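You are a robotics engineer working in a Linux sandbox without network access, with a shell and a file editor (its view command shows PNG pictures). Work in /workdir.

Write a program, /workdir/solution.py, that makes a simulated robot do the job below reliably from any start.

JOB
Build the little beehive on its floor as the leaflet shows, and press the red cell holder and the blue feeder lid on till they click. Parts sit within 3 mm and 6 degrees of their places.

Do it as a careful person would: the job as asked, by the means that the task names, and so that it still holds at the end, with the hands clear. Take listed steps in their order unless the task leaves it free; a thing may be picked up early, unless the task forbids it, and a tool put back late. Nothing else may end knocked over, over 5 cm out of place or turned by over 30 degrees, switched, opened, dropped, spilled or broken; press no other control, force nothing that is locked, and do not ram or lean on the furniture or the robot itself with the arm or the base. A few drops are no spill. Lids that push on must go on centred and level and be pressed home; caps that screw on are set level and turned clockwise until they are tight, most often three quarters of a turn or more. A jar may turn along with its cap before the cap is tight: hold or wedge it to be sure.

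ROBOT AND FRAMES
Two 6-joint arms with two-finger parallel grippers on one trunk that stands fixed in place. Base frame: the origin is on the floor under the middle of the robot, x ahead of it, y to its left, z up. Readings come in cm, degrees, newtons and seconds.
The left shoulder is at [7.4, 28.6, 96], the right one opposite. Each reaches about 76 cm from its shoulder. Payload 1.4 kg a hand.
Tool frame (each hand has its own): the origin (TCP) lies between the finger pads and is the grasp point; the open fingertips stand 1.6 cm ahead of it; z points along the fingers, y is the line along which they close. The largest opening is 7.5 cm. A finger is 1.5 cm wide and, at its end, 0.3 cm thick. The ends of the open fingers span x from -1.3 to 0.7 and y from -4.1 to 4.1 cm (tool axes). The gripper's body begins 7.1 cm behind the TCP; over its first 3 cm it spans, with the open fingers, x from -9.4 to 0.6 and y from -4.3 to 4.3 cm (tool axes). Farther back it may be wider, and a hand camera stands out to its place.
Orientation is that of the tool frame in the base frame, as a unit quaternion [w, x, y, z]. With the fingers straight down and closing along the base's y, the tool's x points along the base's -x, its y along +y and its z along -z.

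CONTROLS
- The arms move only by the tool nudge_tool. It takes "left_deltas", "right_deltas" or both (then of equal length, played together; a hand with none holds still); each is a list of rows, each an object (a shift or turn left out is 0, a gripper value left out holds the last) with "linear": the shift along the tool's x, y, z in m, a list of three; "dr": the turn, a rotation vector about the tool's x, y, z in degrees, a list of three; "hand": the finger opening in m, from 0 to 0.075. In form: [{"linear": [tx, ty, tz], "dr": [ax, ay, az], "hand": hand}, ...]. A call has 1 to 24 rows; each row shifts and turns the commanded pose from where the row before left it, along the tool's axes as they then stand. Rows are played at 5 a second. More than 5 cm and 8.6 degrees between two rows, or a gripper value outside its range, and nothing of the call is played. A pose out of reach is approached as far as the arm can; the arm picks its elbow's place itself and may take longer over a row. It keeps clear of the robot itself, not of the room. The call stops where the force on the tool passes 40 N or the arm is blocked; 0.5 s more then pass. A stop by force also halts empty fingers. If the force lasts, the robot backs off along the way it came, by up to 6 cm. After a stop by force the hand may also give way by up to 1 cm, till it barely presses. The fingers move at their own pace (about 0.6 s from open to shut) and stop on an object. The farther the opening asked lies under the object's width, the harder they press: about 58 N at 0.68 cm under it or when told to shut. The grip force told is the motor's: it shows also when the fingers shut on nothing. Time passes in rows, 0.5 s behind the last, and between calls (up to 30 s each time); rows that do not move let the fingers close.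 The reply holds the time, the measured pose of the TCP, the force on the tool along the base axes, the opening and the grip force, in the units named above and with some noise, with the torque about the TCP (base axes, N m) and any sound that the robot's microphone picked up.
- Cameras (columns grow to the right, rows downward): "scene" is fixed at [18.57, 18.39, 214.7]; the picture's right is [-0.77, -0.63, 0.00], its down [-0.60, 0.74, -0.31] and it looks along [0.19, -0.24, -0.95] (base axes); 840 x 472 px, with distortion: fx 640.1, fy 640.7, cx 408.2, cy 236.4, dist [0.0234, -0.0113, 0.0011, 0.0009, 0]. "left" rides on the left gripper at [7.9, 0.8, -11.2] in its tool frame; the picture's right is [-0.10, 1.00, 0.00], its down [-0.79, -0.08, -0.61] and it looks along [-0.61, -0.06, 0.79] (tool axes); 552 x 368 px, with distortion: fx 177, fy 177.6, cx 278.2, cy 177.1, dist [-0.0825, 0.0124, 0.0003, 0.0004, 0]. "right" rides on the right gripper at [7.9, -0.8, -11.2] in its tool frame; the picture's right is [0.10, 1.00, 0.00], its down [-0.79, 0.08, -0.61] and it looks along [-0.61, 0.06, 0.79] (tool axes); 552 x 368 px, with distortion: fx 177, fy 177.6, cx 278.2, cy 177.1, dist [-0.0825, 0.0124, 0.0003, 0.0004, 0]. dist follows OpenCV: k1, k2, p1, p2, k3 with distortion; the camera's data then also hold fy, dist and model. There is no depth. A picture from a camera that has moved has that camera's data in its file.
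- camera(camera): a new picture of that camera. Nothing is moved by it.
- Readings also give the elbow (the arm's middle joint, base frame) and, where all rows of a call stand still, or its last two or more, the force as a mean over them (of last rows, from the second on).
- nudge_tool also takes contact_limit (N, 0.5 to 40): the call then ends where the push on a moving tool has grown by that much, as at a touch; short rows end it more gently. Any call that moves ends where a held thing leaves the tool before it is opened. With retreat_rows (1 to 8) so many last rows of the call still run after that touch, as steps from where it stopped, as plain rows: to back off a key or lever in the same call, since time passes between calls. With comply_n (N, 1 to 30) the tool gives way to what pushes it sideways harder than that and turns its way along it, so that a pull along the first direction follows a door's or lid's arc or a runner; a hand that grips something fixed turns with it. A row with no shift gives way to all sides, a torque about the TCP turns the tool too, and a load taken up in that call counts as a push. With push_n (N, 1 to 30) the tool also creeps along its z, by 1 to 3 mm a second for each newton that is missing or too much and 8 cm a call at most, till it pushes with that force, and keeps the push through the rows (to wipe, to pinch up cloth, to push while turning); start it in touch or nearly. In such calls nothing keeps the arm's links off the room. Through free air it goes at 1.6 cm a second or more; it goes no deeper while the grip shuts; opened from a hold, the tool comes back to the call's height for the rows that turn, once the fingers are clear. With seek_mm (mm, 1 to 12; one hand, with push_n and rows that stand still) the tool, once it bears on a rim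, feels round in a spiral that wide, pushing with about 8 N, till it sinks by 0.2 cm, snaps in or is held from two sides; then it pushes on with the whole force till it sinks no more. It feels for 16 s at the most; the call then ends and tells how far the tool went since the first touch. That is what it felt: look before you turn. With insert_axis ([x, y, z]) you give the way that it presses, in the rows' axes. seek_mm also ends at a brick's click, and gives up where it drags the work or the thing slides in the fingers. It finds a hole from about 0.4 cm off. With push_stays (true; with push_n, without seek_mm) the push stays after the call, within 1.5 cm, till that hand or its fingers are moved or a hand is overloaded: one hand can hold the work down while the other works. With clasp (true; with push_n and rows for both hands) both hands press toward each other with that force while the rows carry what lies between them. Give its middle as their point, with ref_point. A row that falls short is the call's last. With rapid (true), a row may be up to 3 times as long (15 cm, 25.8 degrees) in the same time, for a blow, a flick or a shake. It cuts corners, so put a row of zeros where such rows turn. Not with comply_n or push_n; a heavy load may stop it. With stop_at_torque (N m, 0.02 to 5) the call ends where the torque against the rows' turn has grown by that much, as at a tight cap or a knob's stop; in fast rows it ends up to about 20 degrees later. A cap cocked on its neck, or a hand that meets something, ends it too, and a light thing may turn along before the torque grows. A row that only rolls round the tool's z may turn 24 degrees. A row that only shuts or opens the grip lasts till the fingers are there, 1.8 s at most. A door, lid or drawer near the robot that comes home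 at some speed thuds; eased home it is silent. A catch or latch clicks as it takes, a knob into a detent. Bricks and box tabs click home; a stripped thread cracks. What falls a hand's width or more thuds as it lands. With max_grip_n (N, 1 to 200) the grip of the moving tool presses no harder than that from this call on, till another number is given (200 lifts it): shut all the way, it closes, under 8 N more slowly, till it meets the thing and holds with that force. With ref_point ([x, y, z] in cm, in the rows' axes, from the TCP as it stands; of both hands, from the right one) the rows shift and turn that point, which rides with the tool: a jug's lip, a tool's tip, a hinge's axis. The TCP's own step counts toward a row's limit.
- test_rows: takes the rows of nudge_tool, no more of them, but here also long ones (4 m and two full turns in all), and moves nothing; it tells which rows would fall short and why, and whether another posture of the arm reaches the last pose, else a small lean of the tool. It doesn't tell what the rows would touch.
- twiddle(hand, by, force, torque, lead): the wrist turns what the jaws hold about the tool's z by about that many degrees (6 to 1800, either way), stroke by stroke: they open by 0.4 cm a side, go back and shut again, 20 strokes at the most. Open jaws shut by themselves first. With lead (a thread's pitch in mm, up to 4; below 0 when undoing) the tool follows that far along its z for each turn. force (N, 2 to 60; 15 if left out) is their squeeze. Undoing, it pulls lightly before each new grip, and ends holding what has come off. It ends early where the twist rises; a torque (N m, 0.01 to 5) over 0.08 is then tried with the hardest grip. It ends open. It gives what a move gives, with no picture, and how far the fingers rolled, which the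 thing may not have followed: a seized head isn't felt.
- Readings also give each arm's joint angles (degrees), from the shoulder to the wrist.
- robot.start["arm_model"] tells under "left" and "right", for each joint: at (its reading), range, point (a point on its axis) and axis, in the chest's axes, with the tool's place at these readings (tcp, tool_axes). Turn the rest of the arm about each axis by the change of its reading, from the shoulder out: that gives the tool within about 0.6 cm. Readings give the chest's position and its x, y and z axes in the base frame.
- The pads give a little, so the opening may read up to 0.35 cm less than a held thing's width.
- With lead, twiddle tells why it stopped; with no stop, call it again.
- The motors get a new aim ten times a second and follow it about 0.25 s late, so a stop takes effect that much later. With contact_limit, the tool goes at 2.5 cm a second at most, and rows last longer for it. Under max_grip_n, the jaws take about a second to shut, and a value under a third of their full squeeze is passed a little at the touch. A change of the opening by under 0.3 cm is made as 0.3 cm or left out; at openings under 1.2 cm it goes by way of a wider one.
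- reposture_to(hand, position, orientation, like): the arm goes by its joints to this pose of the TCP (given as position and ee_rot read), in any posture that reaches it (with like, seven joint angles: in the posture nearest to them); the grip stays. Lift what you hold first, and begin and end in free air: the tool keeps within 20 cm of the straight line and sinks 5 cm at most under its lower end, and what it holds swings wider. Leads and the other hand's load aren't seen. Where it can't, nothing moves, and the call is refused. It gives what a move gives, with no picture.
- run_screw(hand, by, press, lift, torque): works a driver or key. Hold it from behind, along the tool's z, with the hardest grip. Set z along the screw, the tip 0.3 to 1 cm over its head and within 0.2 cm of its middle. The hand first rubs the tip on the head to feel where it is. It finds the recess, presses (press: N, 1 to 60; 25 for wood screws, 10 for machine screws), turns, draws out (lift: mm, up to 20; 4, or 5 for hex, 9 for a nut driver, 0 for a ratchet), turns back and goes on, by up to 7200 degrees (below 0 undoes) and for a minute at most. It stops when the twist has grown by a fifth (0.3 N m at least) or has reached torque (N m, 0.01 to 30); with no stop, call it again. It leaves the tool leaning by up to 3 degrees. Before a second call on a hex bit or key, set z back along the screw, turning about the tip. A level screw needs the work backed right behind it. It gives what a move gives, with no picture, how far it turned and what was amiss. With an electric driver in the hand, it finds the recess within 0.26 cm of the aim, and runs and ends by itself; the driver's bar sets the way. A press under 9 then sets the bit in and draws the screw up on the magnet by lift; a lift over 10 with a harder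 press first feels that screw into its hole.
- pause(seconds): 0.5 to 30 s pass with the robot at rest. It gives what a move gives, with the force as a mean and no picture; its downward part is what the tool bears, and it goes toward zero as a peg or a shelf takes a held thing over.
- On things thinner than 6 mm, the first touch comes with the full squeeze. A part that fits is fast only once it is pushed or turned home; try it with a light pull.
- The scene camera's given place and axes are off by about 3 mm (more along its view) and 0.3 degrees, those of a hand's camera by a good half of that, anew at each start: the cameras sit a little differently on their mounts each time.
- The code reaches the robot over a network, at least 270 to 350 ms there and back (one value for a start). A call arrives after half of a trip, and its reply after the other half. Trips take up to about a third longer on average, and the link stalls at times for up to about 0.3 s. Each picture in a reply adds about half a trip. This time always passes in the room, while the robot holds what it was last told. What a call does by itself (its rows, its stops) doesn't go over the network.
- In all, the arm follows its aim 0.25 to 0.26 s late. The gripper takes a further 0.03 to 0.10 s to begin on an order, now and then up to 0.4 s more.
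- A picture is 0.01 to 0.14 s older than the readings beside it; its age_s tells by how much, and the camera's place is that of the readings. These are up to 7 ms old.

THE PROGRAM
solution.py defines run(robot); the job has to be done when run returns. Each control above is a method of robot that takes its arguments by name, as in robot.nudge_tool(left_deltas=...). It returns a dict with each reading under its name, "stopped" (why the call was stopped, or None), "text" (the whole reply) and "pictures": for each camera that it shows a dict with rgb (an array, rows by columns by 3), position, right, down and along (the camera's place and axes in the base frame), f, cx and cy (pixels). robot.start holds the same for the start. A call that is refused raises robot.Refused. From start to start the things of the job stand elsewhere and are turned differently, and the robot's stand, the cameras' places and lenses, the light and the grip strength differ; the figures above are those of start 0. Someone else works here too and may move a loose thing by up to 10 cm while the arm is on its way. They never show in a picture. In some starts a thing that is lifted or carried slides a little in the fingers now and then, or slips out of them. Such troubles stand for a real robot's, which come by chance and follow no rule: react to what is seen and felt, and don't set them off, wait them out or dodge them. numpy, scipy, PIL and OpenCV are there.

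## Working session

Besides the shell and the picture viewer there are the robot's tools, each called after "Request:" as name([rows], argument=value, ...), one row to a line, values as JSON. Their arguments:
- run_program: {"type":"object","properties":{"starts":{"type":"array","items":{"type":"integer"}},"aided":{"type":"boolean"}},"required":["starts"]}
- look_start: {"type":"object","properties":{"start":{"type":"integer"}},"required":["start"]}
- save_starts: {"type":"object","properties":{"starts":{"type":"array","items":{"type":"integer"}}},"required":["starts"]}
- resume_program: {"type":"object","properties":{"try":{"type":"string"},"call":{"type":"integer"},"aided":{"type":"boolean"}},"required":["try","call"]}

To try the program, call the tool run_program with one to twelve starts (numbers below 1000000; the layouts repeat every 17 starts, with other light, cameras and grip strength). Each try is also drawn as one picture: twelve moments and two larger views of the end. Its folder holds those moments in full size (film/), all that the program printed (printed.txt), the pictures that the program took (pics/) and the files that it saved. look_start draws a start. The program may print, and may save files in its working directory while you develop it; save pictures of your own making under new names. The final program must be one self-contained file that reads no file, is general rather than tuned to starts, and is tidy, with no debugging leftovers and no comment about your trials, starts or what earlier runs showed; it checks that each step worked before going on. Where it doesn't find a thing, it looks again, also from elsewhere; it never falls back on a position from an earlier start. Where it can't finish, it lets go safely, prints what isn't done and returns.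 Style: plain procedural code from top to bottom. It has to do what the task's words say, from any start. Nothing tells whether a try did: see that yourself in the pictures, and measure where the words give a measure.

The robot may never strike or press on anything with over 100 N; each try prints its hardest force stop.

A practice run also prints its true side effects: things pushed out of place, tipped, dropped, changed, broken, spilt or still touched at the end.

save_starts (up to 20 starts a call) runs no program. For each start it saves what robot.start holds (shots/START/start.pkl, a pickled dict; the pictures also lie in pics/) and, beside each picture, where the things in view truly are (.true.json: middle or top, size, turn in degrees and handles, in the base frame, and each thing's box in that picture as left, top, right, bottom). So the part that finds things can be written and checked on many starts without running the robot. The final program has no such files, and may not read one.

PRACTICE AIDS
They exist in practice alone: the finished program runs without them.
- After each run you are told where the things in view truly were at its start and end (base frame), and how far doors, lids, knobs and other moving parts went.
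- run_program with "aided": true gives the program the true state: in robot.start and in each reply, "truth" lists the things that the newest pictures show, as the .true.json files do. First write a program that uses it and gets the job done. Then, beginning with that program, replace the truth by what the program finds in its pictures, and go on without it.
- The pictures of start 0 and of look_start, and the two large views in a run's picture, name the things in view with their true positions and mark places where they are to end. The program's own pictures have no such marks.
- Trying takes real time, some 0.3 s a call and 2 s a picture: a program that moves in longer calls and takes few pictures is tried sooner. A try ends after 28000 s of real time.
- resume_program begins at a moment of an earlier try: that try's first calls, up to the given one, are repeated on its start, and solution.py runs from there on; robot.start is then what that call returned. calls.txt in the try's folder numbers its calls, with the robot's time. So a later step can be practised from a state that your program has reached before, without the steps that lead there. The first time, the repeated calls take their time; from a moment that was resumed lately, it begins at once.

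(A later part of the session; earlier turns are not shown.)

```bash
cd /workdir && grep -n "roof" /tmp/trace.txt | cut -c1-260 | tail -50 | head -44; grep -A12 "poised roof" /tmp/trace.txt | head -30 | cut -c1-250
```

```text
605:[618 1024s] look 1.3s all 0.24 l:0.48,0.6 r:0.48,1.7 | roof n657 s0.24 c0.09 e1.00 d0.12,0.8 MISS [ 0.55 -0.35  2.38 -0.83  0.9   0.04] | floor n22 s0.09 c0.07 e1.00 d0.01,0.1 | crown n49 s0.31 c0.00 e1.00 d0.00,0.0
610:[622 1035s] poised roof miss 4.586 h 0.91
611:[624 1035s] look 1.2s all 0.28 l:0.26,0.4 r:0.05,0.7 | roof n659 s0.28 c0.11 e1.00 d0.06,1.3 MISS [ 0.28  0.32  2.38 -0.56  1.7  -0.02] | floor n13 s0.38 c0.04 e1.00 d0.01,0.0 | crown n94 s0.26 c0.00 e1.00 d0.03,0.0
613:[627 1039s] look 1.3s all 0.25 l:0.38,1.6 r:0.64,0.7 | roof n653 s0.26 c0.07 e1.00 d0.10,1.3 MISS [ 1.42  0.15  1.84 -0.36 -1.41 -1.39] | floor n30 s0.13 c0.07 e1.00 d0.04,0.3 | crown n50 s0.28 c0.00 e1.00 d0.03,0.0
615:[630 1042s] look 1.2s all 0.23 l:0.39,1.5 r:0.21,1.1 | roof n676 s0.23 c0.11 e1.00 d0.09,0.7 MISS [ 2.51 -0.18  2.78 -1.83 -3.32 -1.77] | floor n16 s0.38 c0.04 e1.00 d0.07,0.5 | crown n97 s0.27 c0.00 e1.00 d0.02,0.0
620:[636 1052s] look 1.2s all 0.24 l:0.23,1.1 r:0.72,0.7 | roof n664 s0.24 c0.11 e1.00 d0.05,1.1 MISS [ 0.35  0.19  2.88  1.04 -0.96 -0.14] | floor n36 s0.28 c0.08 e1.00 d0.05,0.4 | crown n107 s0.24 c0.00 e1.00 d0.02,0.0
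625:[640 1063s] poised roof miss 4.274 h 0.92
626:[642 1063s] look 1.2s all 0.27 l:0.24,0.8 r:0.12,1.0 | roof n680 s0.27 c0.10 e1.00 d0.05,1.2 MISS [0.38 0.35 2.28 0.87 0.17 0.7 ] | floor n17 s0.24 c0.04 e1.00 d0.01,0.1 | crown n90 s0.28 c0.00 e1.00 d0.02,0.0
631:[646 1075s] poised roof miss 4.248 h 0.92
632:[648 1075s] look 1.3s all 0.24 l:0.64,1.0 r:0.38,1.2 | roof n690 s0.24 c0.10 e1.00 d0.04,1.7 MISS [-0.05  0.25  2.83 -0.57  2.07 -0.1 ] | floor n36 s0.22 c0.08 e1.00 d0.07,0.2 | crown n102 s0.25 c0.00 e1.00 d0.01,0.0
637:[652 1087s] poised roof miss 4.267 h 0.92
638:[654 1087s] look 1.2s all 0.27 l:0.15,0.9 r:0.18,0.9 | roof n651 s0.27 c0.10 e1.00 d0.11,1.3 MISS [0.4  0.3  2.43 0.95 1.14 0.13] | floor n15 s0.27 c0.04 e1.00 d0.00,0.2 | crown n88 s0.26 c0.00 e1.00 d0.02,0.0
640:[657 1090s] look 1.2s all 0.27 l:0.46,1.3 r:0.47,0.8 | roof n660 s0.26 c0.09 e1.00 d0.05,1.0 MISS [ 1.31  0.49  2.1  -0.43 -1.67 -0.56] | floor n21 s0.19 c0.04 e1.00 d0.05,0.7 | crown n97 s0.31 c0.00 e1.00 d0.02,0.0
642:[660 1093s] look 1.1s all 0.26 l:0.46,0.3 r:0.48,0.9 | roof n663 s0.25 c0.09 e1.00 d0.06,2.0 MISS [ 2.38 -0.46  2.51 -0.85 -0.81 -2.36] | floor n6 s0.33 c0.04 e1.00 d0.03,0.3 | crown n47 s0.34 c0.00 e1.00 d0.00,0.0
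647:[666 1103s] look 1.2s all 0.25 l:0.07,1.5 r:0.27,1.0 | roof n667 s0.25 c0.08 e1.00 d0.05,1.3 MISS [ 0.39  0.12  2.72 -0.62  0.13  1.46] | floor n19 s0.26 c0.04 e1.00 d0.07,0.5 | crown n99 s0.31 c0.00 e1.00 d0.01,0.0
652:[670 1114s] poised roof miss 4.504 h 0.91
653:[672 1114s] look 1.3s all 0.28 l:0.30,1.4 r:0.17,0.7 | roof n675 s0.29 c0.09 e1.00 d0.10,1.3 MISS [0.42 0.37 2.15 0.4  0.47 1.04] | floor n17 s0.18 c0.04 e1.00 d0.03,0.4 | crown n78 s0.27 c0.00 e1.00 d0.02,0.0
658:[676 1126s] poised roof miss 4.581 h 0.91
659:[678 1126s] look 1.3s all 0.25 l:0.19,0.2 r:0.26,1.2 | roof n674 s0.24 c0.11 e1.00 d0.06,1.2 MISS [ 0.51 -0.06  2.24 -0.74  1.09 -0.19] | floor n26 s0.23 c0.08 e1.00 d0.09,0.2 | crown n53 s0.36 c0.00 e1.00 d0.02,0.0
664:[682 1137s] poised roof miss 4.733 h 0.91
665:[684 1137s] look 1.3s all 0.26 l:0.11,0.3 r:0.21,0.9 | roof n652 s0.24 c0.09 e1.00 d0.06,1.2 MISS [ 0.46  0.01  2.34 -1.28  1.8  -0.01] | floor n16 s0.19 c0.04 e1.00 d0.03,0.3 | crown n73 s0.33 c0.00 e1.00 d0.02,0.0
667:[687 1141s] look 1.3s all 0.27 l:0.32,0.5 r:0.64,0.9 | roof n670 s0.27 c0.11 e1.00 d0.20,1.6 MISS [ 1.17  0.11  2.27 -0.94  0.37 -0.95] | floor n35 s0.23 c0.07 e1.00 d0.01,0.0 | crown n76 s0.29 c0.00 e1.00 d0.02,0.0
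669:[690 1144s] look 1.2s all 0.25 l:0.56,1.3 r:0.24,1.5 | roof n670 s0.26 c0.10 e1.00 d0.08,1.1 MISS [ 1.95  0.34  2.24 -2.76 -1.1  -3.02] | floor n18 s0.33 c0.04 e1.00 d0.04,0.3 | crown n99 s0.25 c0.00 e1.00 d0.01,0.0
674:[696 1154s] look 1.3s all 0.23 l:0.27,0.8 r:0.78,0.5 | roof n678 s0.23 c0.10 e1.00 d0.04,1.8 MISS [ 0.18  0.01  2.85  0.08  0.7  -1.2 ] | floor n33 s0.27 c0.07 e1.00 d0.04,0.5 | crown n103 s0.18 c0.00 e1.00 d0.03,0.0
679:[700 1165s] poised roof miss 4.504 h 0.91
680:[702 1165s] look 1.3s all 0.27 l:0.16,1.0 r:0.58,1.4 | roof n668 s0.26 c0.09 e1.00 d0.04,1.4 MISS [ 0.54  0.33  2.44 -0.01  0.3   0.04] | floor n18 s0.17 c0.04 e1.00 d0.04,0.3 | crown n90 s0.29 c0.00 e1.00 d0.02,0.0
685:[706 1177s] poised roof miss 4.254 h 0.91
686:[708 1177s] look 1.3s all 0.26 l:0.09,0.1 r:0.16,0.8 | roof n662 s0.26 c0.10 e1.00 d0.05,1.6 MISS [ 0.39  0.28  2.48  0.15  1.71 -0.06] | floor n14 s0.14 c0.04 e1.00 d0.01,0.0 | crown n96 s0.25 c0.00 e1.00 d0.03,0.0
691:[712 1189s] poised roof miss 4.337 h 0.91
692:[714 1189s] look 1.5s all 0.26 l:0.32,1.1 r:0.21,1.3 | roof n682 s0.26 c0.10 e1.00 d0.07,1.4 MISS [ 0.09  0.33  2.37 -0.64  2.27  1.31] | floor n20 s0.15 c0.04 e1.00 d0.02,0.5 | crown n98 s0.28 c0.00 e1.00 d0.01,0.0
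694:[717 1192s] look 1.2s all 0.25 l:0.40,1.0 r:0.53,0.9 | roof n657 s0.26 c0.08 e1.00 d0.06,1.2 MISS [ 1.21  0.51  2.03 -0.58 -0.72  0.09] | floor n27 s0.22 c0.04 e1.00 d0.06,0.9 | crown n92 s0.24 c0.00 e1.00 d0.01,0.0
696:[720 1195s] look 1.2s all 0.25 l:0.08,1.3 r:0.31,0.5 | roof n663 s0.24 c0.11 e1.00 d0.06,1.3 MISS [ 2.24  0.25  2.28  0.15 -1.73 -2.91] | floor n6 s0.00 c0.04 e1.00 d0.04,0.2 | crown n78 s0.27 c0.00 e1.00 d0.02,0.0
701:[726 1205s] look 1.3s all 0.24 l:0.20,0.2 r:0.29,1.3 | roof n653 s0.24 c0.11 e1.00 d0.11,2.4 MISS [0.45 0.07 2.63 1.38 1.53 0.29] | floor n17 s0.29 c0.04 e1.00 d0.04,0.3 | crown n53 s0.28 c0.00 e1.00 d0.00,0.0
706:[730 1216s] poised roof miss 4.196 h 0.92
707:[732 1216s] look 1.4s all 0.25 l:0.35,1.3 r:0.08,0.6 | roof n676 s0.25 c0.09 e1.00 d0.11,1.2 MISS [ 0.52  0.41  2.24  0.98 -0.26  0.92] | floor n21 s0.29 c0.04 e1.00 d0.13,0.3 | crown n79 s0.20 c0.00 e1.00 d0.02,0.0
712:[736 1228s] poised roof miss 4.248 h 0.92
713:[738 1228s] look 1.3s all 0.26 l:0.40,0.8 r:0.12,0.7 | roof n671 s0.26 c0.10 e1.00 d0.07,1.3 MISS [0.26 0.36 2.33 0.09 1.48 0.3 ] | floor n16 s0.25 c0.04 e1.00 d0.03,0.2 | crown n93 s0.22 c0.00 e1.00 d0.03,0.0
718:[742 1240s] poised roof miss 4.280 h 0.92
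719:[744 1240s] look 1.4s all 0.25 l:0.27,0.8 r:0.22,1.1 | roof n665 s0.24 c0.10 e1.00 d0.04,1.4 MISS [ 0.43  0.14  2.26 -0.82  0.78  0.91] | floor n20 s0.20 c0.04 e1.00 d0.01,0.7 | crown n79 s0.34 c0.00 e1.00 d0.02,0.0
721:[747 1243s] look 1.3s all 0.27 l:0.70,1.1 r:0.51,1.1 | roof n671 s0.27 c0.10 e1.00 d0.03,1.4 MISS [ 0.96  0.06  2.91 -0.78  0.49 -0.3 ] | floor n40 s0.40 c0.06 e1.00 d0.03,0.2 | crown n105 s0.27 c0.00 e1.00 d0.00,0.0
723:[750 1246s] look 1.3s all 0.24 l:0.62,0.6 r:0.36,0.4 | roof n672 s0.25 c0.10 e1.00 d0.04,2.4 MISS [ 2.12 -0.74  2.67 -0.85 -0.69 -1.93] | floor n5 s0.00 c0.04 e1.00 d0.04,0.3 | crown n33 s0.21 c0.00 e1.00 d0.02,0.0
724:[750 1246s] TROUBLE the roof won't go in
733:[764 1272s] look 1.2s all 0.40 l:0.04,0.1 r:0.06,0.3 | roof n271 s0.33 c0.15 e1.00 d0.78,7.6
736:[771 1287s] look 1.3s all 0.26 l:0.62,0.8 r:0.40,1.2 | roof n670 s0.30 c0.12 e1.00 d0.28,4.6 MISS [ 0.88  0.04  7.16  0.27  3.15 -1.65] | floor n41 s0.07 c0.27 e1.00 d0.08,0.5 | crown n160 s0.24 c0.01 e1.00 d0.01,0.0
[610 1012s] poised roof miss 4.490 h 0.92
[612 1012s] look 1.3s all 0.27 l:0.33,0.9 r:0.34,1.6 | roof n664 s0.27 c0.10 e1.00 d0.04,1.5 MISS [0.18 0.37 2.3  0.51 1.12 1.1 ] | floor n17 s0.24 c0.04 e1.00 d0.02,0.5 | crown n94 s0.27 c0.00 e1.00 d0.01,0.0
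[613 1016s]    creep l RU ask [-0.14  0.24 -0.41] got [ 0.1  -0.48  0.89] dq [ 0.    0.22  0.    0.82 -0.33  0.  ] err [ 0.01 -0.6  -0.4  -1.64  1.44 -0.16]
[614 1019s]    creep l RU ask [-0.19  0.68 -1.3 ] got [-0.04  0.24 -0.59] dq [ 0.    0.78  0.    2.02 -1.46  0.  ] err [ 0.01 -0.26 -0.21 -1.15  0.9  -0.17]
[615 1021s]    creep l RU ask [-0.15  0.45 -0.7 ] got [ 0.01  0.12 -0.19] dq [ 0.    0.36  0.    1.36 -0.82  0.31] err [ 0.01 -0.16 -0.21 -0.84  0.54 -0.17]
[616 1024s]    creep l RU ask [-0.14  0.32 -0.51] got [ 0.01  0.07 -0.11] dq [ 0.    0.27  0.    0.99 -0.56  0.  ] err [ 0.01 -0.12 -0.21 -0.6   0.37 -0.02]
[616 1024s] poised roof miss 4.247 h 0.92
[618 1024s] look 1.3s all 0.24 l:0.48,0.6 r:0.48,1.7 | roof n657 s0.24 c0.09 e1.00 d0.12,0.8 MISS [ 0.55 -0.35  2.38 -0.83  0.9   0.04] | floor n22 s0.09 c0.07 e1.00 d0.01,0.1 | crown n49 s0.31 c0.00 e1.00 d0.00,0.0
[619 1028s]    creep l RU ask [-0.14  0.24 -0.4 ] got [ 0.09 -0.48  0.88] dq [ 0.    0.22  0.    0.81 -0.29  0.16] err [ 0.01 -0.6  -0.4  -1.61  1.45 -0.17]
[620 1030s]    creep l RU ask [-0.19  0.68 -1.29] got [-0.04  0.24 -0.59] dq [ 0.    0.78  0.    2.01 -1.41  0.18] err [ 0.01 -0.26 -0.2  -1.12  0.91 -0.01]
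[621 1033s]    creep l RU ask [-0.14  0.44 -0.69] got [ 0.02  0.12 -0.19] dq [ 0.    0.37  0.    1.29 -0.88  0.  ] err [ 0.01 -0.16 -0.2  -0.8   0.55 -0.01]
[622 1035s]    creep l RU ask [-0.14  0.31 -0.5 ] got [-0.01  0.07 -0.11] dq [ 0.    0.27  0.    0.98 -0.52  0.  ] err [ 0.01 -0.12 -0.2  -0.56  0.38 -0.01]
[622 1035s] poised roof miss 4.586 h 0.91
[624 1035s] look 1.2s all 0.28 l:0.26,0.4 r:0.05,0.7 | roof n659 s0.28 c0.11 e1.00 d0.06,1.3 MISS [ 0.28  0.32  2.38 -0.56  1.7  -0.02] | floor n13 s0.38 c0.04 e1.00 d0.01,0.0 | crown n94 s0.26 c0.00 e1.00 d0.03,0.0
[625 1039s]    creep l  ask [-0.05  0.04 -1.4 ] got [ 0.15 -0.66 -0.14] dq [0.   1.51 0.   0.   0.   0.  ] err [ 0.01 -0.61 -0.38 -1.54  1.48 -0.19]
[627 1039s] look 1.3s all 0.25 l:0.38,1.6 r:0.64,0.7 | roof n653 s0.26 c0.07 e1.00 d0.10,1.3 MISS [ 1.42  0.15  1.84 -0.36 -1.41 -1.39] | floor n30 s0.13 c0.07 e1.00 d0.04,0.3 | crown n50 s0.28 c0.00 e1.00 d0.03,0.0
[628 1042s]    creep l  ask [-0.05  0.04 -1.31] got [ 0.14 -0.67  0.  ] dq [0.  1.4 0.  0.  0.  0. ] err [ 0.01 -0.63 -0.38 -1.6   1.53 -0.2 ]
[630 1042s] look 1.2s all 0.23 l:0.39,1.5 r:0.21,1.1 | roof n676 s0.23 c0.11 e1.00 d0.09,0.7 MISS [ 2.51 -0.18  2.78 -1.83 -3.32 -1.77] | floor n16 s0.38 c0.04 e1.00 d0.07,0.5 | crown n97 s0.27 c0.00 e1.00 d0.02,0.0
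[631 1045s]    creep l  ask [-0.63  1.72 -0.07] got [-0.38  1.01  1.27] dq [ 0.   -3.73  5.01  0.   -3.38  0.  ] err [ 0.01 -0.6  -0.41 -1.71  1.44 -0.16]
[632 1048s]    creep l  ask [-0.21  0.7  -1.33] got [-0.04  0.24 -0.6 ] dq [ 0.    0.78  0.    2.17 -1.35  0.47] err [ 0.01 -0.25 -0.22 -1.21  0.89 -0.16]
[633 1050s]    creep l  ask [-0.2   0.49 -0.71] got [-0.01  0.14 -0.18] dq [ 0.    0.    0.75  0.66 -0.9   0.  ] err [ 0.01 -0.15 -0.22 -0.92  0.56 -0.01]
[634 1052s]    creep l  ask [-0.27  0.29 -0.42] got [-0.11  0.05  0.  ] dq [-0.35  0.    0.    1.41 -1.3   0.41] err [ 0.01 -0.15 -0.15 -0.7   0.34  0.01]
[636 1052s] look 1.2s all 0.24 l:0.23,1.1 r:0.72,0.7 | roof n664 s0.24 c0.11 e1.00 d0.05,1.1 MISS [ 0.35  0.19  2.88  1.04 -0.96 -0.14] | floor n36 s0.28 c0.08 e1.00 d0.05,0.4 | crown n107 s0.24 c0.00 e1.00 d0.02,0.0
[637 1055s]    creep l RU ask [-0.07  0.17 -0.78] got [ 0.19 -0.56  0.54] dq [ 0.    0.72  0.    0.45 -0.29  0.  ] err [ 0.01 -0.61 -0.41 -1.71  1.4  -0.15]
[638 1058s]    creep l RU ask [-0.22  0.7  -1.33] got [-0.05  0.24 -0.6 ] dq [ 0.    0.79  0.    2.14 -1.37  0.18] err [ 0.01 -0.26 -0.21 -1.22  0.86 -0.15]
--
[640 1063s] poised roof miss 4.274 h 0.92
[642 1063s] look 1.2s all 0.27 l:0.24,0.8 r:0.12,1.0 | roof n680 s0.27 c0.10 e1.00 d0.05,1.2 MISS [0.38 0.35 2.28 0.87 0.17 0.7 ] | floor n17 s0.24 c0.04 e1.00 d0.01,0.1 | crown n90 s0.28 c0.00 e1.00 d0.02,0.0
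[643 1067s]    creep l RU ask [-0.16  0.25 -0.41] got [ 0.1  -0.48  0.89] dq [ 0.    0.22  0.    0.86 -0.32  0.  ] err [ 0.01 -0.61 -0.4  -1.68  1.42 -0.16]
[644 1070s]    creep l RU ask [-0.21  0.69 -1.32] got [-0.05  0.24 -0.6 ] dq [ 0.    0.78  0.    2.11 -1.35  0.3 ] err [ 0.01 -0.26 -0.21 -1.19  0.88 -0.15]
```

Request:
run_program(starts=[34,35,39,41,45], aided=true)

```text
start 34: the program ran to its end; ended at 1755 s after 883 calls; force stops 0; side effects: none; picture: runs/017_start34/film.png
truly, at the start (base frame, cm): hive floor middle [57.9, -14.2, 75.9], turned -86.0 degrees; floor grille middle [37.2, -5.5, 74.8], turned -95.0 degrees; entrance block middle [44.3, -15.2, 74.8], turned 51.0 degrees; brood box middle [64.3, -39.0, 78.9], turned 119.0 degrees; comb frame middle [40.5, -32.5, 79.0], turned -92.0 degrees; comb frame middle [40.4, -35.9, 79.0], turned -92.0 degrees; comb frame middle [40.1, -42.7, 79.0], turned -92.0 degrees; comb frame middle [40.0, -46.1, 79.0], turned -92.0 degrees; dummy board middle [40.3, -39.3, 79.0], turned -92.0 degrees; crown board middle [40.6, 11.2, 75.2], turned -85.0 degrees; feeder dish middle [36.3, -18.6, 75.5], turned -104.0 degrees; feeder cup middle [48.9, -26.9, 74.9], turned -166.0 degrees; hive roof middle [61.8, 12.2, 77.9], turned -170.0 degrees; queen cell holder middle [43.9, -23.3, 75.0], turned -117.0 degrees; feeder lid middle [52.8, 28.3, 74.9], turned -175.0 degrees; frame stand middle [40.3, -39.3, 78.1], turned -92.0 degrees
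truly, at the end (base frame, cm): hive floor middle [42.4, -11.3, 75.9], turned 0.0 degrees; entrance block middle [42.5, -15.7, 76.2], turned 0.0 degrees; brood box middle [42.5, -9.7, 81.9], turned 180.0 degrees; hive roof middle [42.5, -9.7, 89.3], turned -180.0 degrees; frame stand middle [40.3, -39.3, 78.1], turned -92.0 degrees; bowl hood middle [39.0, 46.5, 77.4], turned -90.0 degrees; float middle [39.0, 37.0, 75.1], turned -90.0 degrees; bowl base middle [39.0, 57.5, 78.6], turned -90.0 degrees; cream spout middle [56.4, 39.0, 76.2], turned -90.0 degrees
Setback: the frame 3 doesn't sit right
built 14 cpu 264

start 35: the program ran to its end; ended at 2632 s after 1275 calls; force stops 0; side effects: hive roof is still touched; picture: runs/017_start35/film.png
truly, at the start (base frame, cm): hive floor middle [62.2, -10.4, 75.9], turned 12.0 degrees; floor grille middle [37.6, -0.6, 74.8], turned -87.0 degrees; entrance block middle [31.5, 8.1, 74.8], turned 83.0 degrees; brood box middle [62.2, -31.7, 78.9], turned -79.0 degrees; comb frame middle [40.1, -19.6, 79.0], turned -88.0 degrees; comb frame middle [40.2, -23.0, 79.0], turned -88.0 degrees; comb frame middle [40.4, -29.8, 79.0], turned -88.0 degrees; comb frame middle [40.5, -33.2, 79.0], turned -88.0 degrees; dummy board middle [40.3, -26.4, 79.0], turned -88.0 degrees; crown board middle [41.0, 17.0, 75.2], turned -90.0 degrees; feeder dish middle [35.4, -10.8, 75.5], turned -98.0 degrees; feeder cup middle [50.0, -26.2, 74.9], turned 16.0 degrees; hive roof middle [60.0, 19.7, 77.9], turned -72.0 degrees; queen cell holder middle [46.2, 2.9, 75.0], turned -39.0 degrees; feeder lid middle [42.7, 31.5, 74.9], turned 154.0 degrees; frame stand middle [40.3, -26.4, 78.1], turned -88.0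 degrees
truly, at the end (base frame, cm): hive floor middle [43.8, -6.2, 75.9], turned -16.0 degrees; entrance block middle [42.6, -10.5, 76.2], turned -16.0 degrees; brood box middle [44.2, -4.7, 81.9], turned -16.0 degrees; crown board middle [44.3, -4.6, 87.2], turned -16.0 degrees; feeder dish middle [40.4, -3.4, 87.7], turned -85.0 degrees; hive roof middle [37.2, 35.5, 103.9], turned 11.0 degrees; queen cell holder middle [48.9, -6.0, 87.7], turned -31.0 degrees; feeder lid middle [40.4, -3.4, 89.7], turned 136.0 degrees; frame stand middle [40.2, -26.4, 78.1], turned -89.0 degrees; float middle [39.0, 47.0, 75.1], turned -90.0 degrees; bowl hood middle [39.0, 56.5, 77.4], turned -90.0 degrees; cream spout middle [56.4, 49.0, 76.2], turned -90.0 degrees
Setback: the holder slipped out of the fingers
Setback: the frame 4 slipped out of the fingers
Setback: the fingers missed the holder
Setback: the holder doesn't sit right
Setback: the holder doesn't sit right
SKIP holder
Setback: no hand can take the cup
Setback: the crown isn't where it was expected
Setback: the crown isn't where it was expected
Setback: the roof won't go in
Setback: the floor isn't where it was expected
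Setback: the floor can't be found
aborted
built 13 cpu 461

start 39: the program ran to its end; ended at 2577 s after 1225 calls; force stops 0; side effects: none; picture: runs/017_start39/film.png
truly, at the start (base frame, cm): hive floor middle [46.6, -5.5, 75.9], turned -85.0 degrees; floor grille middle [27.0, -0.1, 74.8], turned -93.0 degrees; entrance block middle [34.0, -0.9, 74.8], turned -89.0 degrees; brood box middle [50.2, -27.8, 78.9], turned 9.0 degrees; comb frame middle [30.5, -22.7, 79.0], turned -83.0 degrees; comb frame middle [30.9, -26.1, 79.0], turned -83.0 degrees; comb frame middle [31.8, -32.8, 79.0], turned -83.0 degrees; comb frame middle [32.2, -36.2, 79.0], turned -83.0 degrees; dummy board middle [31.3, -29.5, 79.0], turned -83.0 degrees; crown board middle [30.5, 19.5, 75.2], turned -85.0 degrees; feeder dish middle [27.1, -12.6, 75.5], turned 97.0 degrees; feeder cup middle [60.8, -4.8, 74.9], turned -37.0 degrees; hive roof middle [53.2, 18.3, 77.9], turned -81.0 degrees; queen cell holder middle [34.3, -13.6, 75.0], turned -72.0 degrees; feeder lid middle [37.3, 36.5, 74.9], turned 89.0 degrees; frame stand middle [31.3, -29.5, 78.1], turned -83.0 degrees
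truly, at the end (base frame, cm): hive floor middle [36.9, -7.1, 75.9], turned -30.0 degrees; entrance block middle [34.7, -11.0, 76.2], turned 149.0 degrees; brood box middle [37.7, -5.9, 81.9], turned 150.0 degrees; crown board middle [37.6, -5.9, 87.2], turned -30.0 degrees; hive roof middle [36.5, -8.6, 90.1], turned -35.0 degrees; frame stand middle [31.4, -29.5, 78.1], turned -83.0 degrees; cream spout middle [46.4, 49.0, 76.2], turned -90.0 degrees
Setback: the frame 1 slipped out of the fingers
Setback: the frame 4 slipped out of the fingers
Setback: the crown isn't where it was expected
Setback: the crown slipped out of the fingers
Setback: the roof slipped out of the fingers
Setback: the roof doesn't sit right
Setback: the crown isn't where it was expected
Setback: the floor isn't where it was expected
Setback: the right hand is blocked
Setback: the right hand is blocked
Setback: the right hand is blocked
Setback: the roof doesn't sit right
Not done: roof
built 13 cpu 431

start 41: the program ran to its end; ended at 1717 s after 863 calls; force stops 0; side effects: none; picture: runs/017_start41/film.png
truly, at the start (base frame, cm): hive floor middle [53.3, -12.8, 75.9], turned -171.0 degrees; floor grille middle [32.1, -7.6, 74.8], turned -83.0 degrees; entrance block middle [40.2, -6.6, 74.8], turned -90.0 degrees; brood box middle [62.3, -36.1, 78.9], turned 94.0 degrees; comb frame middle [45.1, -28.0, 79.0], turned -83.0 degrees; comb frame middle [45.6, -31.4, 79.0], turned -83.0 degrees; comb frame middle [46.4, -38.1, 79.0], turned -83.0 degrees; comb frame middle [46.8, -41.5, 79.0], turned -83.0 degrees; dummy board middle [46.0, -34.8, 79.0], turned -83.0 degrees; crown board middle [33.8, 11.4, 75.2], turned -87.0 degrees; feeder dish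 middle [28.1, -23.8, 75.5], turned -126.0 degrees; feeder cup middle [35.5, -20.0, 74.9], turned 94.0 degrees; hive roof middle [56.5, 11.3, 77.9], turned 93.0 degrees; queen cell holder middle [39.2, -13.7, 75.0], turned -99.0 degrees; feeder lid middle [35.2, 32.1, 74.9], turned -124.0 degrees; frame stand middle [46.0, -34.8, 78.1], turned -83.0 degrees
truly, at the end (base frame, cm): hive floor middle [44.0, -10.6, 75.9], turned -60.0 degrees; entrance block middle [40.2, -12.8, 76.2], turned -61.0 degrees; brood box middle [45.4, -9.9, 81.9], turned 120.0 degrees; hive roof middle [45.6, -9.9, 89.3], turned 120.0 degrees; float middle [34.0, 42.0, 75.1], turned -90.0 degrees; bowl hood middle [34.0, 51.5, 77.4], turned -90.0 degrees; frame stand middle [46.0, -34.7, 78.1], turned -83.0 degrees; cream spout middle [51.4, 44.0, 76.2], turned -90.0 degrees; bowl base middle [34.0, 62.5, 78.6], turned -90.0 degrees
Setback: the grille isn't where it was expected
Setback: the grille isn't where it was expected
Setback: the crown isn't where it was expected
Setback: the roof doesn't sit right
Setback: the crown isn't where it was expected
Setback: the roof doesn't sit right
SKIP roof
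built 14 cpu 278

start 45: the program ran to its end; ended at 1833 s after 898 calls; force stops 0; side effects: none; picture: runs/017_start45/film.png
truly, at the start (base frame, cm): hive floor middle [62.8, -16.3, 75.9], turned -86.0 degrees; floor grille middle [42.7, -12.4, 74.8], turned -86.0 degrees; entrance block middle [50.7, -14.8, 74.8], turned -73.0 degrees; brood box middle [70.9, -40.9, 78.9], turned -90.0 degrees; comb frame middle [47.4, -32.6, 79.0], turned -85.0 degrees; comb frame middle [47.7, -36.0, 79.0], turned -85.0 degrees; comb frame middle [48.3, -42.8, 79.0], turned -85.0 degrees; comb frame middle [48.6, -46.1, 79.0], turned -85.0 degrees; dummy board middle [48.0, -39.4, 79.0], turned -85.0 degrees; crown board middle [44.5, 8.6, 75.2], turned -85.0 degrees; feeder dish middle [38.7, -24.0, 75.5], turned -133.0 degrees; feeder cup middle [37.5, -34.5, 74.9], turned 14.0 degrees; hive roof middle [63.0, 7.5, 77.9], turned -96.0 degrees; queen cell holder middle [48.7, -21.6, 75.0], turned -96.0 degrees; feeder lid middle [45.7, 24.9, 74.9], turned 88.0 degrees; frame stand middle [48.0, -39.4, 78.1], turned -85.0 degrees
truly, at the end (base frame, cm): hive floor middle [45.0, -15.7, 75.9], turned -91.0 degrees; entrance block middle [40.6, -15.7, 76.2], turned 90.0 degrees; brood box middle [46.5, -15.8, 81.9], turned -91.0 degrees; crown board middle [46.5, -15.9, 87.2], turned -91.0 degrees; feeder dish middle [46.7, -11.8, 87.7], turned -140.0 degrees; hive roof middle [59.3, 17.1, 77.9], turned -43.0 degrees; queen cell holder middle [46.4, -20.7, 87.1], turned 160.0 degrees; feeder lid middle [46.7, -11.8, 89.7], turned 96.0 degrees; frame stand middle [48.1, -39.4, 78.1], turned -85.0 degrees; bowl hood middle [44.0, 46.5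, 77.4], turned -90.0 degrees; float middle [44.0, 37.0, 75.1], turned -90.0 degrees; cream spout middle [61.4, 39.0, 76.2], turned -90.0 degrees; bowl base middle [44.0, 57.5, 78.6], turned -90.0 degrees; milk spout middle [61.4, 54.0, 76.0], turned -90.0 degrees
Setback: the holder doesn't sit right
Setback: the roof isn't where it was expected
Setback: the roof isn't where it was expected
Setback: the roof isn't where it was expected
Setback: the roof isn't where it was expected
Setback: the roof slipped out of the fingers
SKIP lost roof
aborted
built 13 cpu 258
```

```bash
cd /workdir && for s in 34 35 39 41 45; do echo "--- $s"; grep -E "TROUBLE|STOPPED|TEXT|EXCEPTION|REFUSED|=== build_in|=== set_down|SKIP" runs/017_start$s/trace.txt | cut -c1-150 | sed 's/ None//' | tr '\n' ';' | sed 's/=== build_in/+/g; s/=== set_down/sd/g'; echo; done
```

```text
--- 34
[38 98s] sd grille;[61 151s] sd dish;[82 197s] sd block;[106 248s] sd floor;[153 340s] + grille;[196 419s] + block;[240 502s] + box;[288 592s] + frame 1;[346 695s] + frame 2;[396 789s] TROUBLE the frame 3 doesn't sit right;[457 905s] + frame 3;[507 1000s] + frame 4;[555 1090s] + dummy;[595 1172s] + crown;[635 1253s] TEXT heard: snap;[641 1262s] + holder;[677 1333s] + dish;[707 1390s] + cup;[742 1465s] TEXT heard: snap;[748 1476s] + lid;[878 1741s] + roof;
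--- 35
[47 106s] sd grille;[69 158s] sd dish;[82 186s] STOPPED nudge_tool stopped in row 8 (right hand): the held thing left the tool; the commanded pose is now the measured one;[82 186s] TEXT stopped in row 8 (right hand): the held thing left the tool; the commanded pose is now the measured one;[83 187s] TROUBLE the holder slipped out of the fingers;[114 261s] sd holder;[136 306s] sd floor;[172 379s] + grille;[218 464s] + block;[268 561s] + box;[314 643s] + frame 1;[363 734s] + frame 2;[412 825s] + frame 3;[420 843s] STOPPED nudge_tool stopped in row 6 (right hand): the held thing left the tool; the commanded pose is now the measured one;[420 843s] TEXT stopped in row 6 (right hand): the held thing left the tool; the commanded pose is now the measured one;[421 844s] TROUBLE the frame 4 slipped out of the fingers;[484 962s] + frame 4;[544 1075s] + dummy;[584 1160s] + crown;[594 1184s] TROUBLE the fingers missed the holder;[644 1281s] STOPPED nudge_tool stopped in row 3 (right hand): the arm was blocked; the commanded pose is now the measured one;[644 1281s] TEXT stopped in row 3 (right hand): the arm was blocked; the commanded pose is now the measured one;[645 1282s] TROUBLE the right arm was hindered;[650 1287s] TROUBLE the holder doesn't sit right;[734 1464s] STOPPED nudge_tool stopped in row 3 (right hand): the arm was blocked; the commanded pose is now the measured one;[734 1464s] TEXT stopped in row 3 (right hand): the arm was blocked; the commanded pose is now the measured one;[735 1466s] TROUBLE the right arm was hindered;[740 1471s] TROUBLE the holder doesn't sit right;[750 1488s] SKIP holder;[796 1580s] + dish;[799 1590s] TROUBLE no hand can take the cup;[832 1669s] sd cup;[871 1742s] + cup;[906 1816s] TEXT heard: snap;[912 1826s] + lid;[935 1879s] TROUBLE the crown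 isn't where it was expected;[1079 2189s] TROUBLE the crown isn't where it was expected;[1224 2521s] TROUBLE the roof won't go in;[1244 2568s] TROUBLE the floor isn't where it was expected;[1275 2630s] TROUBLE the floor can't be found;
--- 39
[36 98s] sd grille;[60 156s] sd dish;[82 208s] sd block;[104 260s] sd holder;[127 310s] sd floor;[174 405s] + grille;[233 515s] + block;[269 590s] + box;[279 612s] STOPPED nudge_tool stopped in row 5 (right hand): the held thing left the tool; the commanded pose is now the measured one;[279 612s] TEXT stopped in row 5 (right hand): the held thing left the tool; the commanded pose is now the measured one;[280 613s] TROUBLE the frame 1 slipped out of the fingers;[336 713s] + frame 1;[381 796s] + frame 2;[425 879s] + frame 3;[434 899s] STOPPED nudge_tool stopped in row 6 (right hand): the held thing left the tool; the commanded pose is now the measured one;[434 899s] TEXT stopped in row 6 (right hand): the held thing left the tool; the commanded pose is now the measured one;[435 900s] TROUBLE the frame 4 slipped out of the fingers;[497 1017s] + frame 4;[548 1114s] + dummy;[551 1122s] TROUBLE the crown isn't where it was expected;[572 1168s] STOPPED nudge_tool stopped in row 9 (right hand): the held thing left the tool; the commanded pose is now the measured one;[572 1168s] TEXT stopped in row 9 (right hand): the held thing left the tool; the commanded pose is now the measured one;[573 1169s] TROUBLE the crown slipped out of the fingers;[630 1278s] + crown;[670 1366s] TEXT heard: snap;[676 1375s] + holder;[715 1453s] + dish;[755 1535s] + cup;[787 1608s] TEXT heard: snap;[793 1618s] + lid;[806 1648s] STOPPED nudge_tool stopped in row 12 (left hand): the held thing left the tool; the commanded pose is now the measured one;[806 1648s] TEXT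 heard: thud;[806 1648s] TEXT stopped in row 12 (left hand): the held thing left the tool; the commanded pose is now the measured one;[807 1649s] TROUBLE the roof slipped out of the fingers;[863 1767s] TROUBLE the roof doesn't sit right;[990 2030s] TROUBLE the crown isn't where it was expected;[998 2053s] TEXT the right upper arm leant on something, up to 9 N;[1004 2065s] TEXT the right upper arm leant on something, up to 5 N;[1034 2136s] TROUBLE the floor isn't where it was expected;[1042 2161s] TEXT the right upper arm leant on something, up to 9 N;[1090 2267s] TROUBLE the right hand is blocked;[1098 2286s] TEXT the right upper arm leant on something, up to 9 N;[1104 2298s] TEXT the right upper arm leant on something, up to 5 N;[1116 2326s] TROUBLE the right hand is blocked;[1124 2346s] TEXT the right upper arm leant on something, up to 9 N;[1130 2358s] TEXT the right upper arm leant on something, up to 4 N;[1142 2386s] TROUBLE the right hand is blocked;[1150 2406s] TEXT the right upper arm leant on something, up to 8 N;[1167 2441s] sd roof;[1218 2559s] TROUBLE the roof doesn't sit right;
--- 41
[19 52s] TROUBLE the grille isn't where it was expected;[33 92s] TROUBLE the grille isn't where it was expected;[62 171s] sd grille;[85 223s] sd block;[107 271s] sd holder;[129 322s] sd floor;[176 414s] + grille;[226 506s] + block;[273 593s] + box;[319 675s] + frame 1;[369 762s] + frame 2;[416 844s] + frame 3;[469 939s] + frame 4;[513 1018s] + dummy;[551 1093s] + crown;[580 1150s] TEXT heard: snap;[586 1160s] + holder;[624 1238s] + dish;[661 1311s] + cup;[704 1398s] TEXT heard: snap;[710 1409s] + lid;[733 1458s] TROUBLE the crown isn't where it was expected;[775 1546s] TROUBLE the roof doesn't sit right;[803 1598s] TROUBLE the crown isn't where it was expected;[854 1701s] TROUBLE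 the roof doesn't sit right;[863 1716s] SKIP roof;
--- 45
[38 96s] sd grille;[63 154s] sd dish;[84 203s] sd block;[107 253s] sd holder;[128 298s] sd floor;[179 401s] + grille;[249 531s] + block;[300 633s] + box;[347 722s] + frame 1;[395 814s] + frame 2;[438 894s] + frame 3;[487 986s] + frame 4;[529 1064s] + dummy;[568 1143s] + crown;[608 1220s] TROUBLE the holder doesn't sit right;[654 1314s] TEXT heard: snap;[660 1324s] + holder;[706 1419s] + dish;[740 1489s] + cup;[775 1566s] TEXT heard: snap;[781 1576s] + lid;[793 1605s] TROUBLE the roof isn't where it was expected;[813 1651s] TROUBLE the roof isn't where it was expected;[839 1714s] TROUBLE the roof isn't where it was expected;[861 1767s] TROUBLE the roof isn't where it was expected;[867 1785s] STOPPED nudge_tool stopped in row 13 (left hand): the held thing left the tool; the commanded pose is now the measured one;[867 1785s] TEXT stopped in row 13 (left hand): the held thing left the tool; the commanded pose is now the measured one;[868 1786s] TROUBLE the roof slipped out of the fingers;[898 1832s] SKIP lost roof;
```

View /workdir/runs/017_start45/film.png

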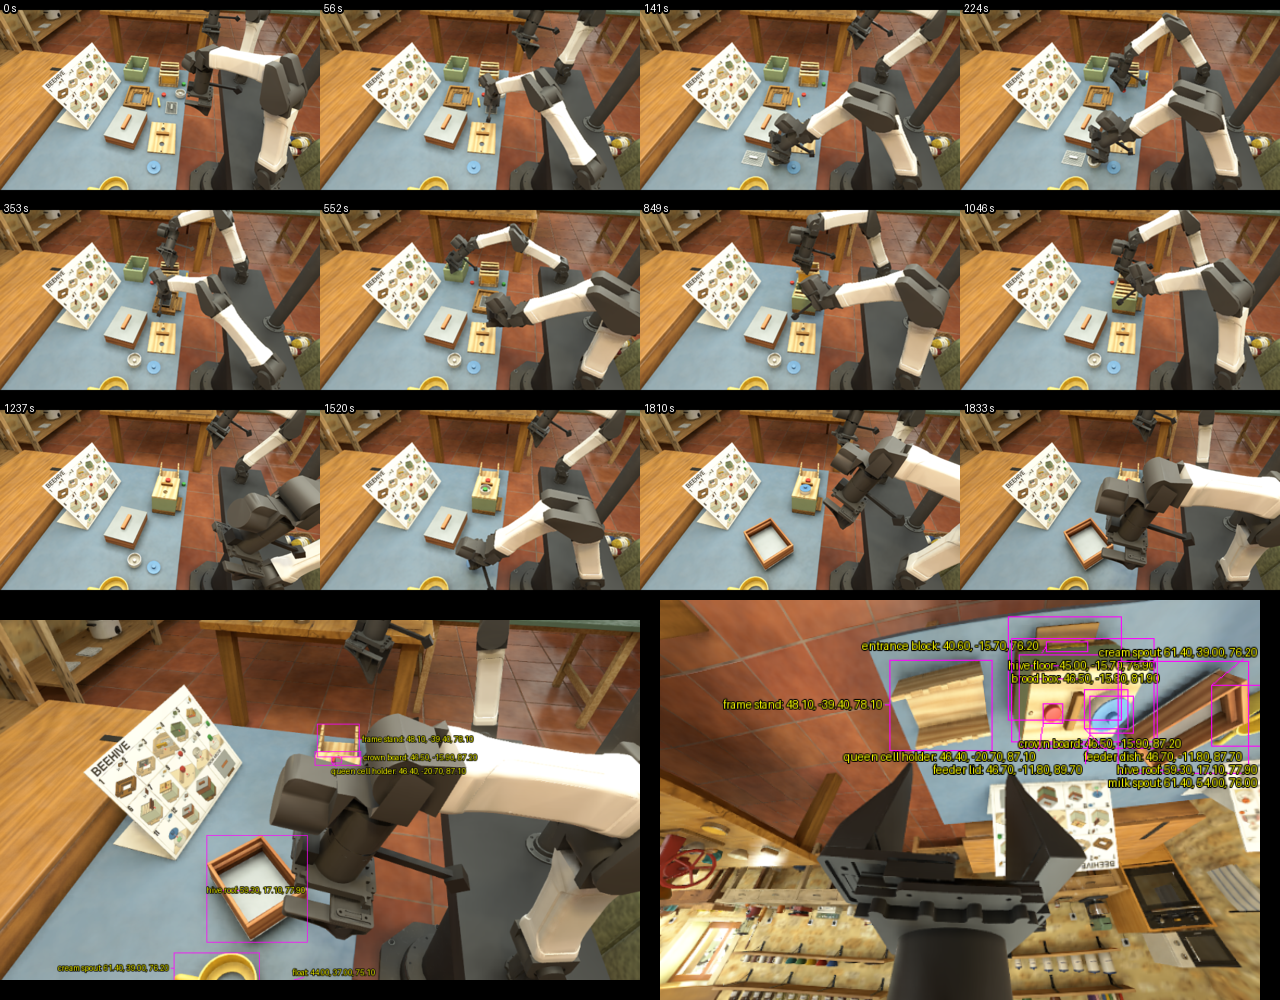

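```bash
cd /workdir && awk -F'[][ ]' '$2>=781' runs/017_start45/trace.txt | grep -v creep | cut -c1-220 | head -60
```

```text
[781 1576s] look 1.1s all 0.90 l:0.06,0.2 r:0.04,0.1 | floor n103 s0.78 c0.54 e0.92 d0.01,0.1 | dish n263 s0.96 c0.12 e0.96 d0.06,0.0 | lid n377 s0.96 c0.98 e0.95 d0.15,0.6 MISS [-0.02 -0.01 -0.   -0.39  0.37  0.  ]
[781 1576s] === build_in lid None
[781 1576s] plan roof ('right', '10.1 pitch 60 open 5.2 15')
[781 1576s] plan roof ('left', '10.7 pitch 52 open 6.2 30')
[781 1576s] plan roof ('left', '10.9 pitch 60 open 5.666666666666667 22')
[781 1576s] plan roof ('right', '11.0 pitch 60 open 5.2 15')
[781 1576s] plan roof ('left', '19.7 pitch 54 open 7.133333333333333 44')
[781 1576s] plan roof ('left', '10.6 pitch 52 open 6.2 30')
[781 1576s] plan roof ('left', '12.8 pitch 60 open 5.666666666666667 22')
[781 1576s] plan roof ('left', '10.7 pitch 52 open 6.2 30')
[781 1576s] plan roof ('right', '9.4 pitch 60 open 5.2 15')
[781 1576s] plan roof ('left', '10.8 pitch 60 open 5.666666666666667 22')
[781 1576s] plan roof ('left', '10.7 pitch 52 open 6.2 30')
[781 1576s] plan roof ('left', '19.6 pitch 54 open 7.133333333333333 44')
[781 1576s] plan roof ('left', '10.7 pitch 52 open 6.2 30')
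[783 1586s] travel left [-13.  58.  54.  30.  39.  36.] err [ 0.06 -0.25 -1.72  1.18 -1.05 -0.41]
[784 1586s] look 0.5s all 0.83 l:0.44,0.5 | roof n308 s0.80 c0.73 e0.79 d0.15,0.3
[789 1596s] look 0.3s all 0.82 l:0.21,0.3 | roof n350 s0.75 c0.78 e0.75 d0.01,0.0
[791 1602s] grip left 0 1.96 52.7
[793 1605s] look 0.4s all 0.65 l:0.18,0.2 | roof n301 s0.38 c0.69 e0.39 d0.39,6.8
[793 1605s] look BOLD2.5 0.4s all 0.68 l:0.21,0.3 | roof n298 s0.36 c0.61 e0.38 d0.49,17.8
[793 1605s] look BOLD5 0.4s all 0.62 l:0.20,0.3 | roof n316 s0.40 c0.67 e0.41 d1.64,8.8
[793 1605s] TROUBLE the roof isn't where it was expected
[794 1608s] bear 0 [1.3, -0.7, -4.5] [62.81  7.7  85.25]
[795 1609s] bear 0 [-1.3, 0.0, -0.9] [ 37.92 -20.54 106.49]
[798 1619s] travel left [ 15. -32. 110.  78.   0.   0.] err [-0.13 -1.19  1.34 -1.28  0.13 -0.08]
[800 1623s] travel right [-15. -32. 110.  78.   0.   0.] err [-0.18  0.19  0.09 -1.   -0.42 -0.59]
[803 1623s] look 1.8s all 0.77 l:0.75,0.3 r:0.53,0.6 | roof n522 s0.24 c0.70 e0.25 d0.47,4.5
[806 1637s] travel left [-43.  42.  56.  32.  20.   9.] err [ 0.08 -0.09  1.88 -0.19 -0.09 -0.15]
[808 1643s] travel right [ -9.  34.  65.  77. -49. -51.] err [-0.23  0.46 -0.8   0.62  1.16  0.47]
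[810 1643s] look 1.5s all 0.60 l:0.58,1.3 r:0.62,0.6 | roof n578 s0.42 c0.56 e0.42 d0.14,3.4 MISS [0.25 0.49 6.67 0.84 3.16 1.08] | floor n61 s0.84 c0.51 e0.79 d0.06,0.1 | crown n183 s0.91 c0.05 e0.73 d0.06,0.1
[810 1643s] look BOLD2.5 1.5s all 0.61 l:0.51,1.3 r:0.63,0.6 | roof n592 s0.44 c0.56 e0.45 d0.10,4.0 MISS [ 0.46  0.2   6.62  1.06  3.59 -1.52] | floor n63 s0.87 c0.51 e0.80 d0.08,0.4 | crown n188 s0.90 c0.05 e0.73 d0.06
[810 1643s] look BOLD5 1.5s all 0.61 l:0.59,0.3 r:0.61,0.6 | roof n545 s0.45 c0.54 e0.46 d2.02,4.6 MISS [ 0.06  1.2   8.58 -1.93 -0.74 -2.8 ] | floor n63 s0.83 c0.51 e0.73 d0.07,0.1 | crown n247 s0.76 c0.04 e0.66 d0.06,0
[813 1651s] look 1.1s all 0.56 l:0.10,0.5 r:0.04,0.1 | roof n584 s0.37 c0.64 e0.37 d0.10,0.2 MISS [-0.06  0.26  4.83 -0.21  0.79  0.41] | floor n62 s0.87 c0.51 e0.86 d0.03,0.0 | crown n123 s0.82 c0.07 e0.50 d0.01,0.1
[813 1651s] look BOLD2.5 1.1s all 0.55 l:0.70,0.6 r:0.03,0.0 | roof n594 s0.36 c0.63 e0.37 d0.18,0.8 MISS [0.29 0.96 4.66 0.38 0.13 0.61] | floor n61 s0.85 c0.51 e0.86 d0.01,0.1 | crown n127 s0.84 c0.07 e0.50 d0.02,0.2
[813 1651s] look BOLD5 1.2s all 0.54 l:0.80,0.5 r:0.05,0.1 | roof n595 s0.35 c0.63 e0.36 d0.29,0.7 MISS [ 0.32  0.97  4.65  0.33 -0.13  1.27] | floor n61 s0.87 c0.51 e0.86 d0.02,0.0 | crown n115 s0.83 c0.07 e0.50 d0.04,0
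[813 1651s] TROUBLE the roof isn't where it was expected
[814 1657s] bear 0 [3.7, -3.5, -0.4] [ 45.53 -15.01  98.33]
[817 1664s] bear 0 [-4.2, 1.3, -0.7] [ 47.29 -27.39  99.39]
[822 1679s] travel left [ 15. -32. 110.  78.   0.   0.] err [-0.78 -0.43  0.93 -1.03 -0.12 -0.29]
[824 1683s] travel right [-15. -32. 110.  78.   0.   0.] err [-0.11  0.51  0.02  0.   -0.19 -0.6 ]
[827 1683s] look 1.6s all 0.77 l:0.39,1.6 r:0.46,1.0 | roof n526 s0.25 c0.69 e0.26 d0.16,2.8
[830 1697s] travel left [-43.  43.  52.  36.  20.  10.] err [-0.01 -0.89  0.84  0.56 -0.11 -0.1 ]
[832 1702s] travel right [-18.  28.  85.  59. -52.  -3.] err [0.4  0.15 0.53 0.22 1.33 0.28]
[834 1702s] look 1.4s all 0.71 l:0.92,0.5 r:0.12,0.7 | roof n702 s0.45 c0.57 e0.46 d0.28,2.3 MISS [0.69 0.27 6.78 1.31 1.71 0.64] | floor n202 s0.86 c0.57 e0.87 d0.06,0.1 | crown n190 s0.93 c0.14 e0.80 d0.06,0.3
[834 1702s] look BOLD2.5 1.4s all 0.70 l:0.72,0.9 r:0.12,0.7 | roof n713 s0.41 c0.55 e0.41 d0.41,2.8 MISS [-0.4   0.3   6.87  0.76  1.01  1.15] | floor n206 s0.88 c0.57 e0.90 d0.08,0.0 | crown n195 s0.92 c0.18 e0.77 d0.0
[834 1702s] look BOLD5 1.5s all 0.70 l:0.61,1.1 r:0.13,0.8 | roof n732 s0.44 c0.56 e0.45 d0.39,2.7 MISS [-0.12  0.23  6.84  0.9   1.18  1.46] | floor n197 s0.84 c0.57 e0.87 d0.08,0.0 | crown n191 s0.91 c0.17 e0.78 d0.06,
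[839 1714s] look 1.0s all 0.65 l:0.06,0.2 r:0.03,0.1 | roof n746 s0.37 c0.60 e0.38 d0.03,0.7 MISS [-0.08  0.1   4.64 -0.83  0.22 -0.01] | floor n198 s0.82 c0.52 e0.82 d0.00,0.0 | crown n187 s0.77 c0.09 e0.72 d0.01,0.0
[839 1714s] look BOLD2.5 1.1s all 0.67 l:0.30,0.8 r:0.02,0.2 | roof n735 s0.42 c0.60 e0.43 d0.15,1.4 MISS [ 0.1   0.27  5.07  0.93 -1.35 -0.42] | floor n199 s0.82 c0.52 e0.81 d0.03,0.1 | crown n164 s0.76 c0.13 e0.64 d0.0
[839 1714s] look BOLD5 1.2s all 0.65 l:0.95,0.6 r:0.03,0.1 | roof n759 s0.38 c0.60 e0.39 d0.30,2.5 MISS [-1.22  0.24  4.53  2.3  -0.96  0.17] | floor n202 s0.82 c0.52 e0.83 d0.01,0.0 | crown n140 s0.84 c0.04 e0.66 d0.03,
[839 1714s] TROUBLE the roof isn't where it was expected
[840 1720s] bear 0 [0.7, -1.5, -2.0] [ 45.77 -14.53  98.27]
[843 1726s] bear 0 [0.9, -0.9, 0.5] [ 45.27 -29.63  97.28]
[849 1744s] travel left [ 15. -32. 110.  78.   0.   0.] err [-0.7  -0.52  0.6  -0.97 -0.2  -0.6 ]
[851 1748s] travel right [-15. -32. 110.  78.   0.   0.] err [-0.76  0.14  0.04  0.08 -0.44 -0.99]
[854 1748s] look 1.5s all 0.77 l:0.75,0.5 r:0.19,0.9 | roof n546 s0.23 c0.69 e0.25 d0.14,2.4
[857 1762s] travel left [-43.  42.  55.  34.  19.  10.] err [ 0.03 -0.24  0.39  0.62 -0.37 -0.13]
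[859 1767s] travel right [-10.  31.  70.  69. -37.   6.] err [-0.22  0.02 -0.38  0.76  1.2  -0.7 ]
[861 1767s] look 1.3s all 0.64 l:0.57,1.2 r:0.35,0.6 | roof n727 s0.33 c0.61 e0.33 d0.13,1.4 MISS [-0.08 -0.09  7.4  -0.72  0.89 -0.38] | floor n180 s0.80 c0.33 e0.78 d0.00,0.0 | crown n172 s0.67 c0.13 e0.68 d0.13,0.0
[861 1767s] look BOLD2.5 1.5s all 0.67 l:0.69,0.8 r:0.34,0.6 | roof n723 s0.36 c0.63 e0.37 d0.30,2.3 MISS [ 0.12  0.08  6.31  0.52 -0.25  2.11] | floor n178 s0.81 c0.32 e0.83 d0.03,0.0 | crown n124 s0.74 c0.05 e0.64 d0.1
```

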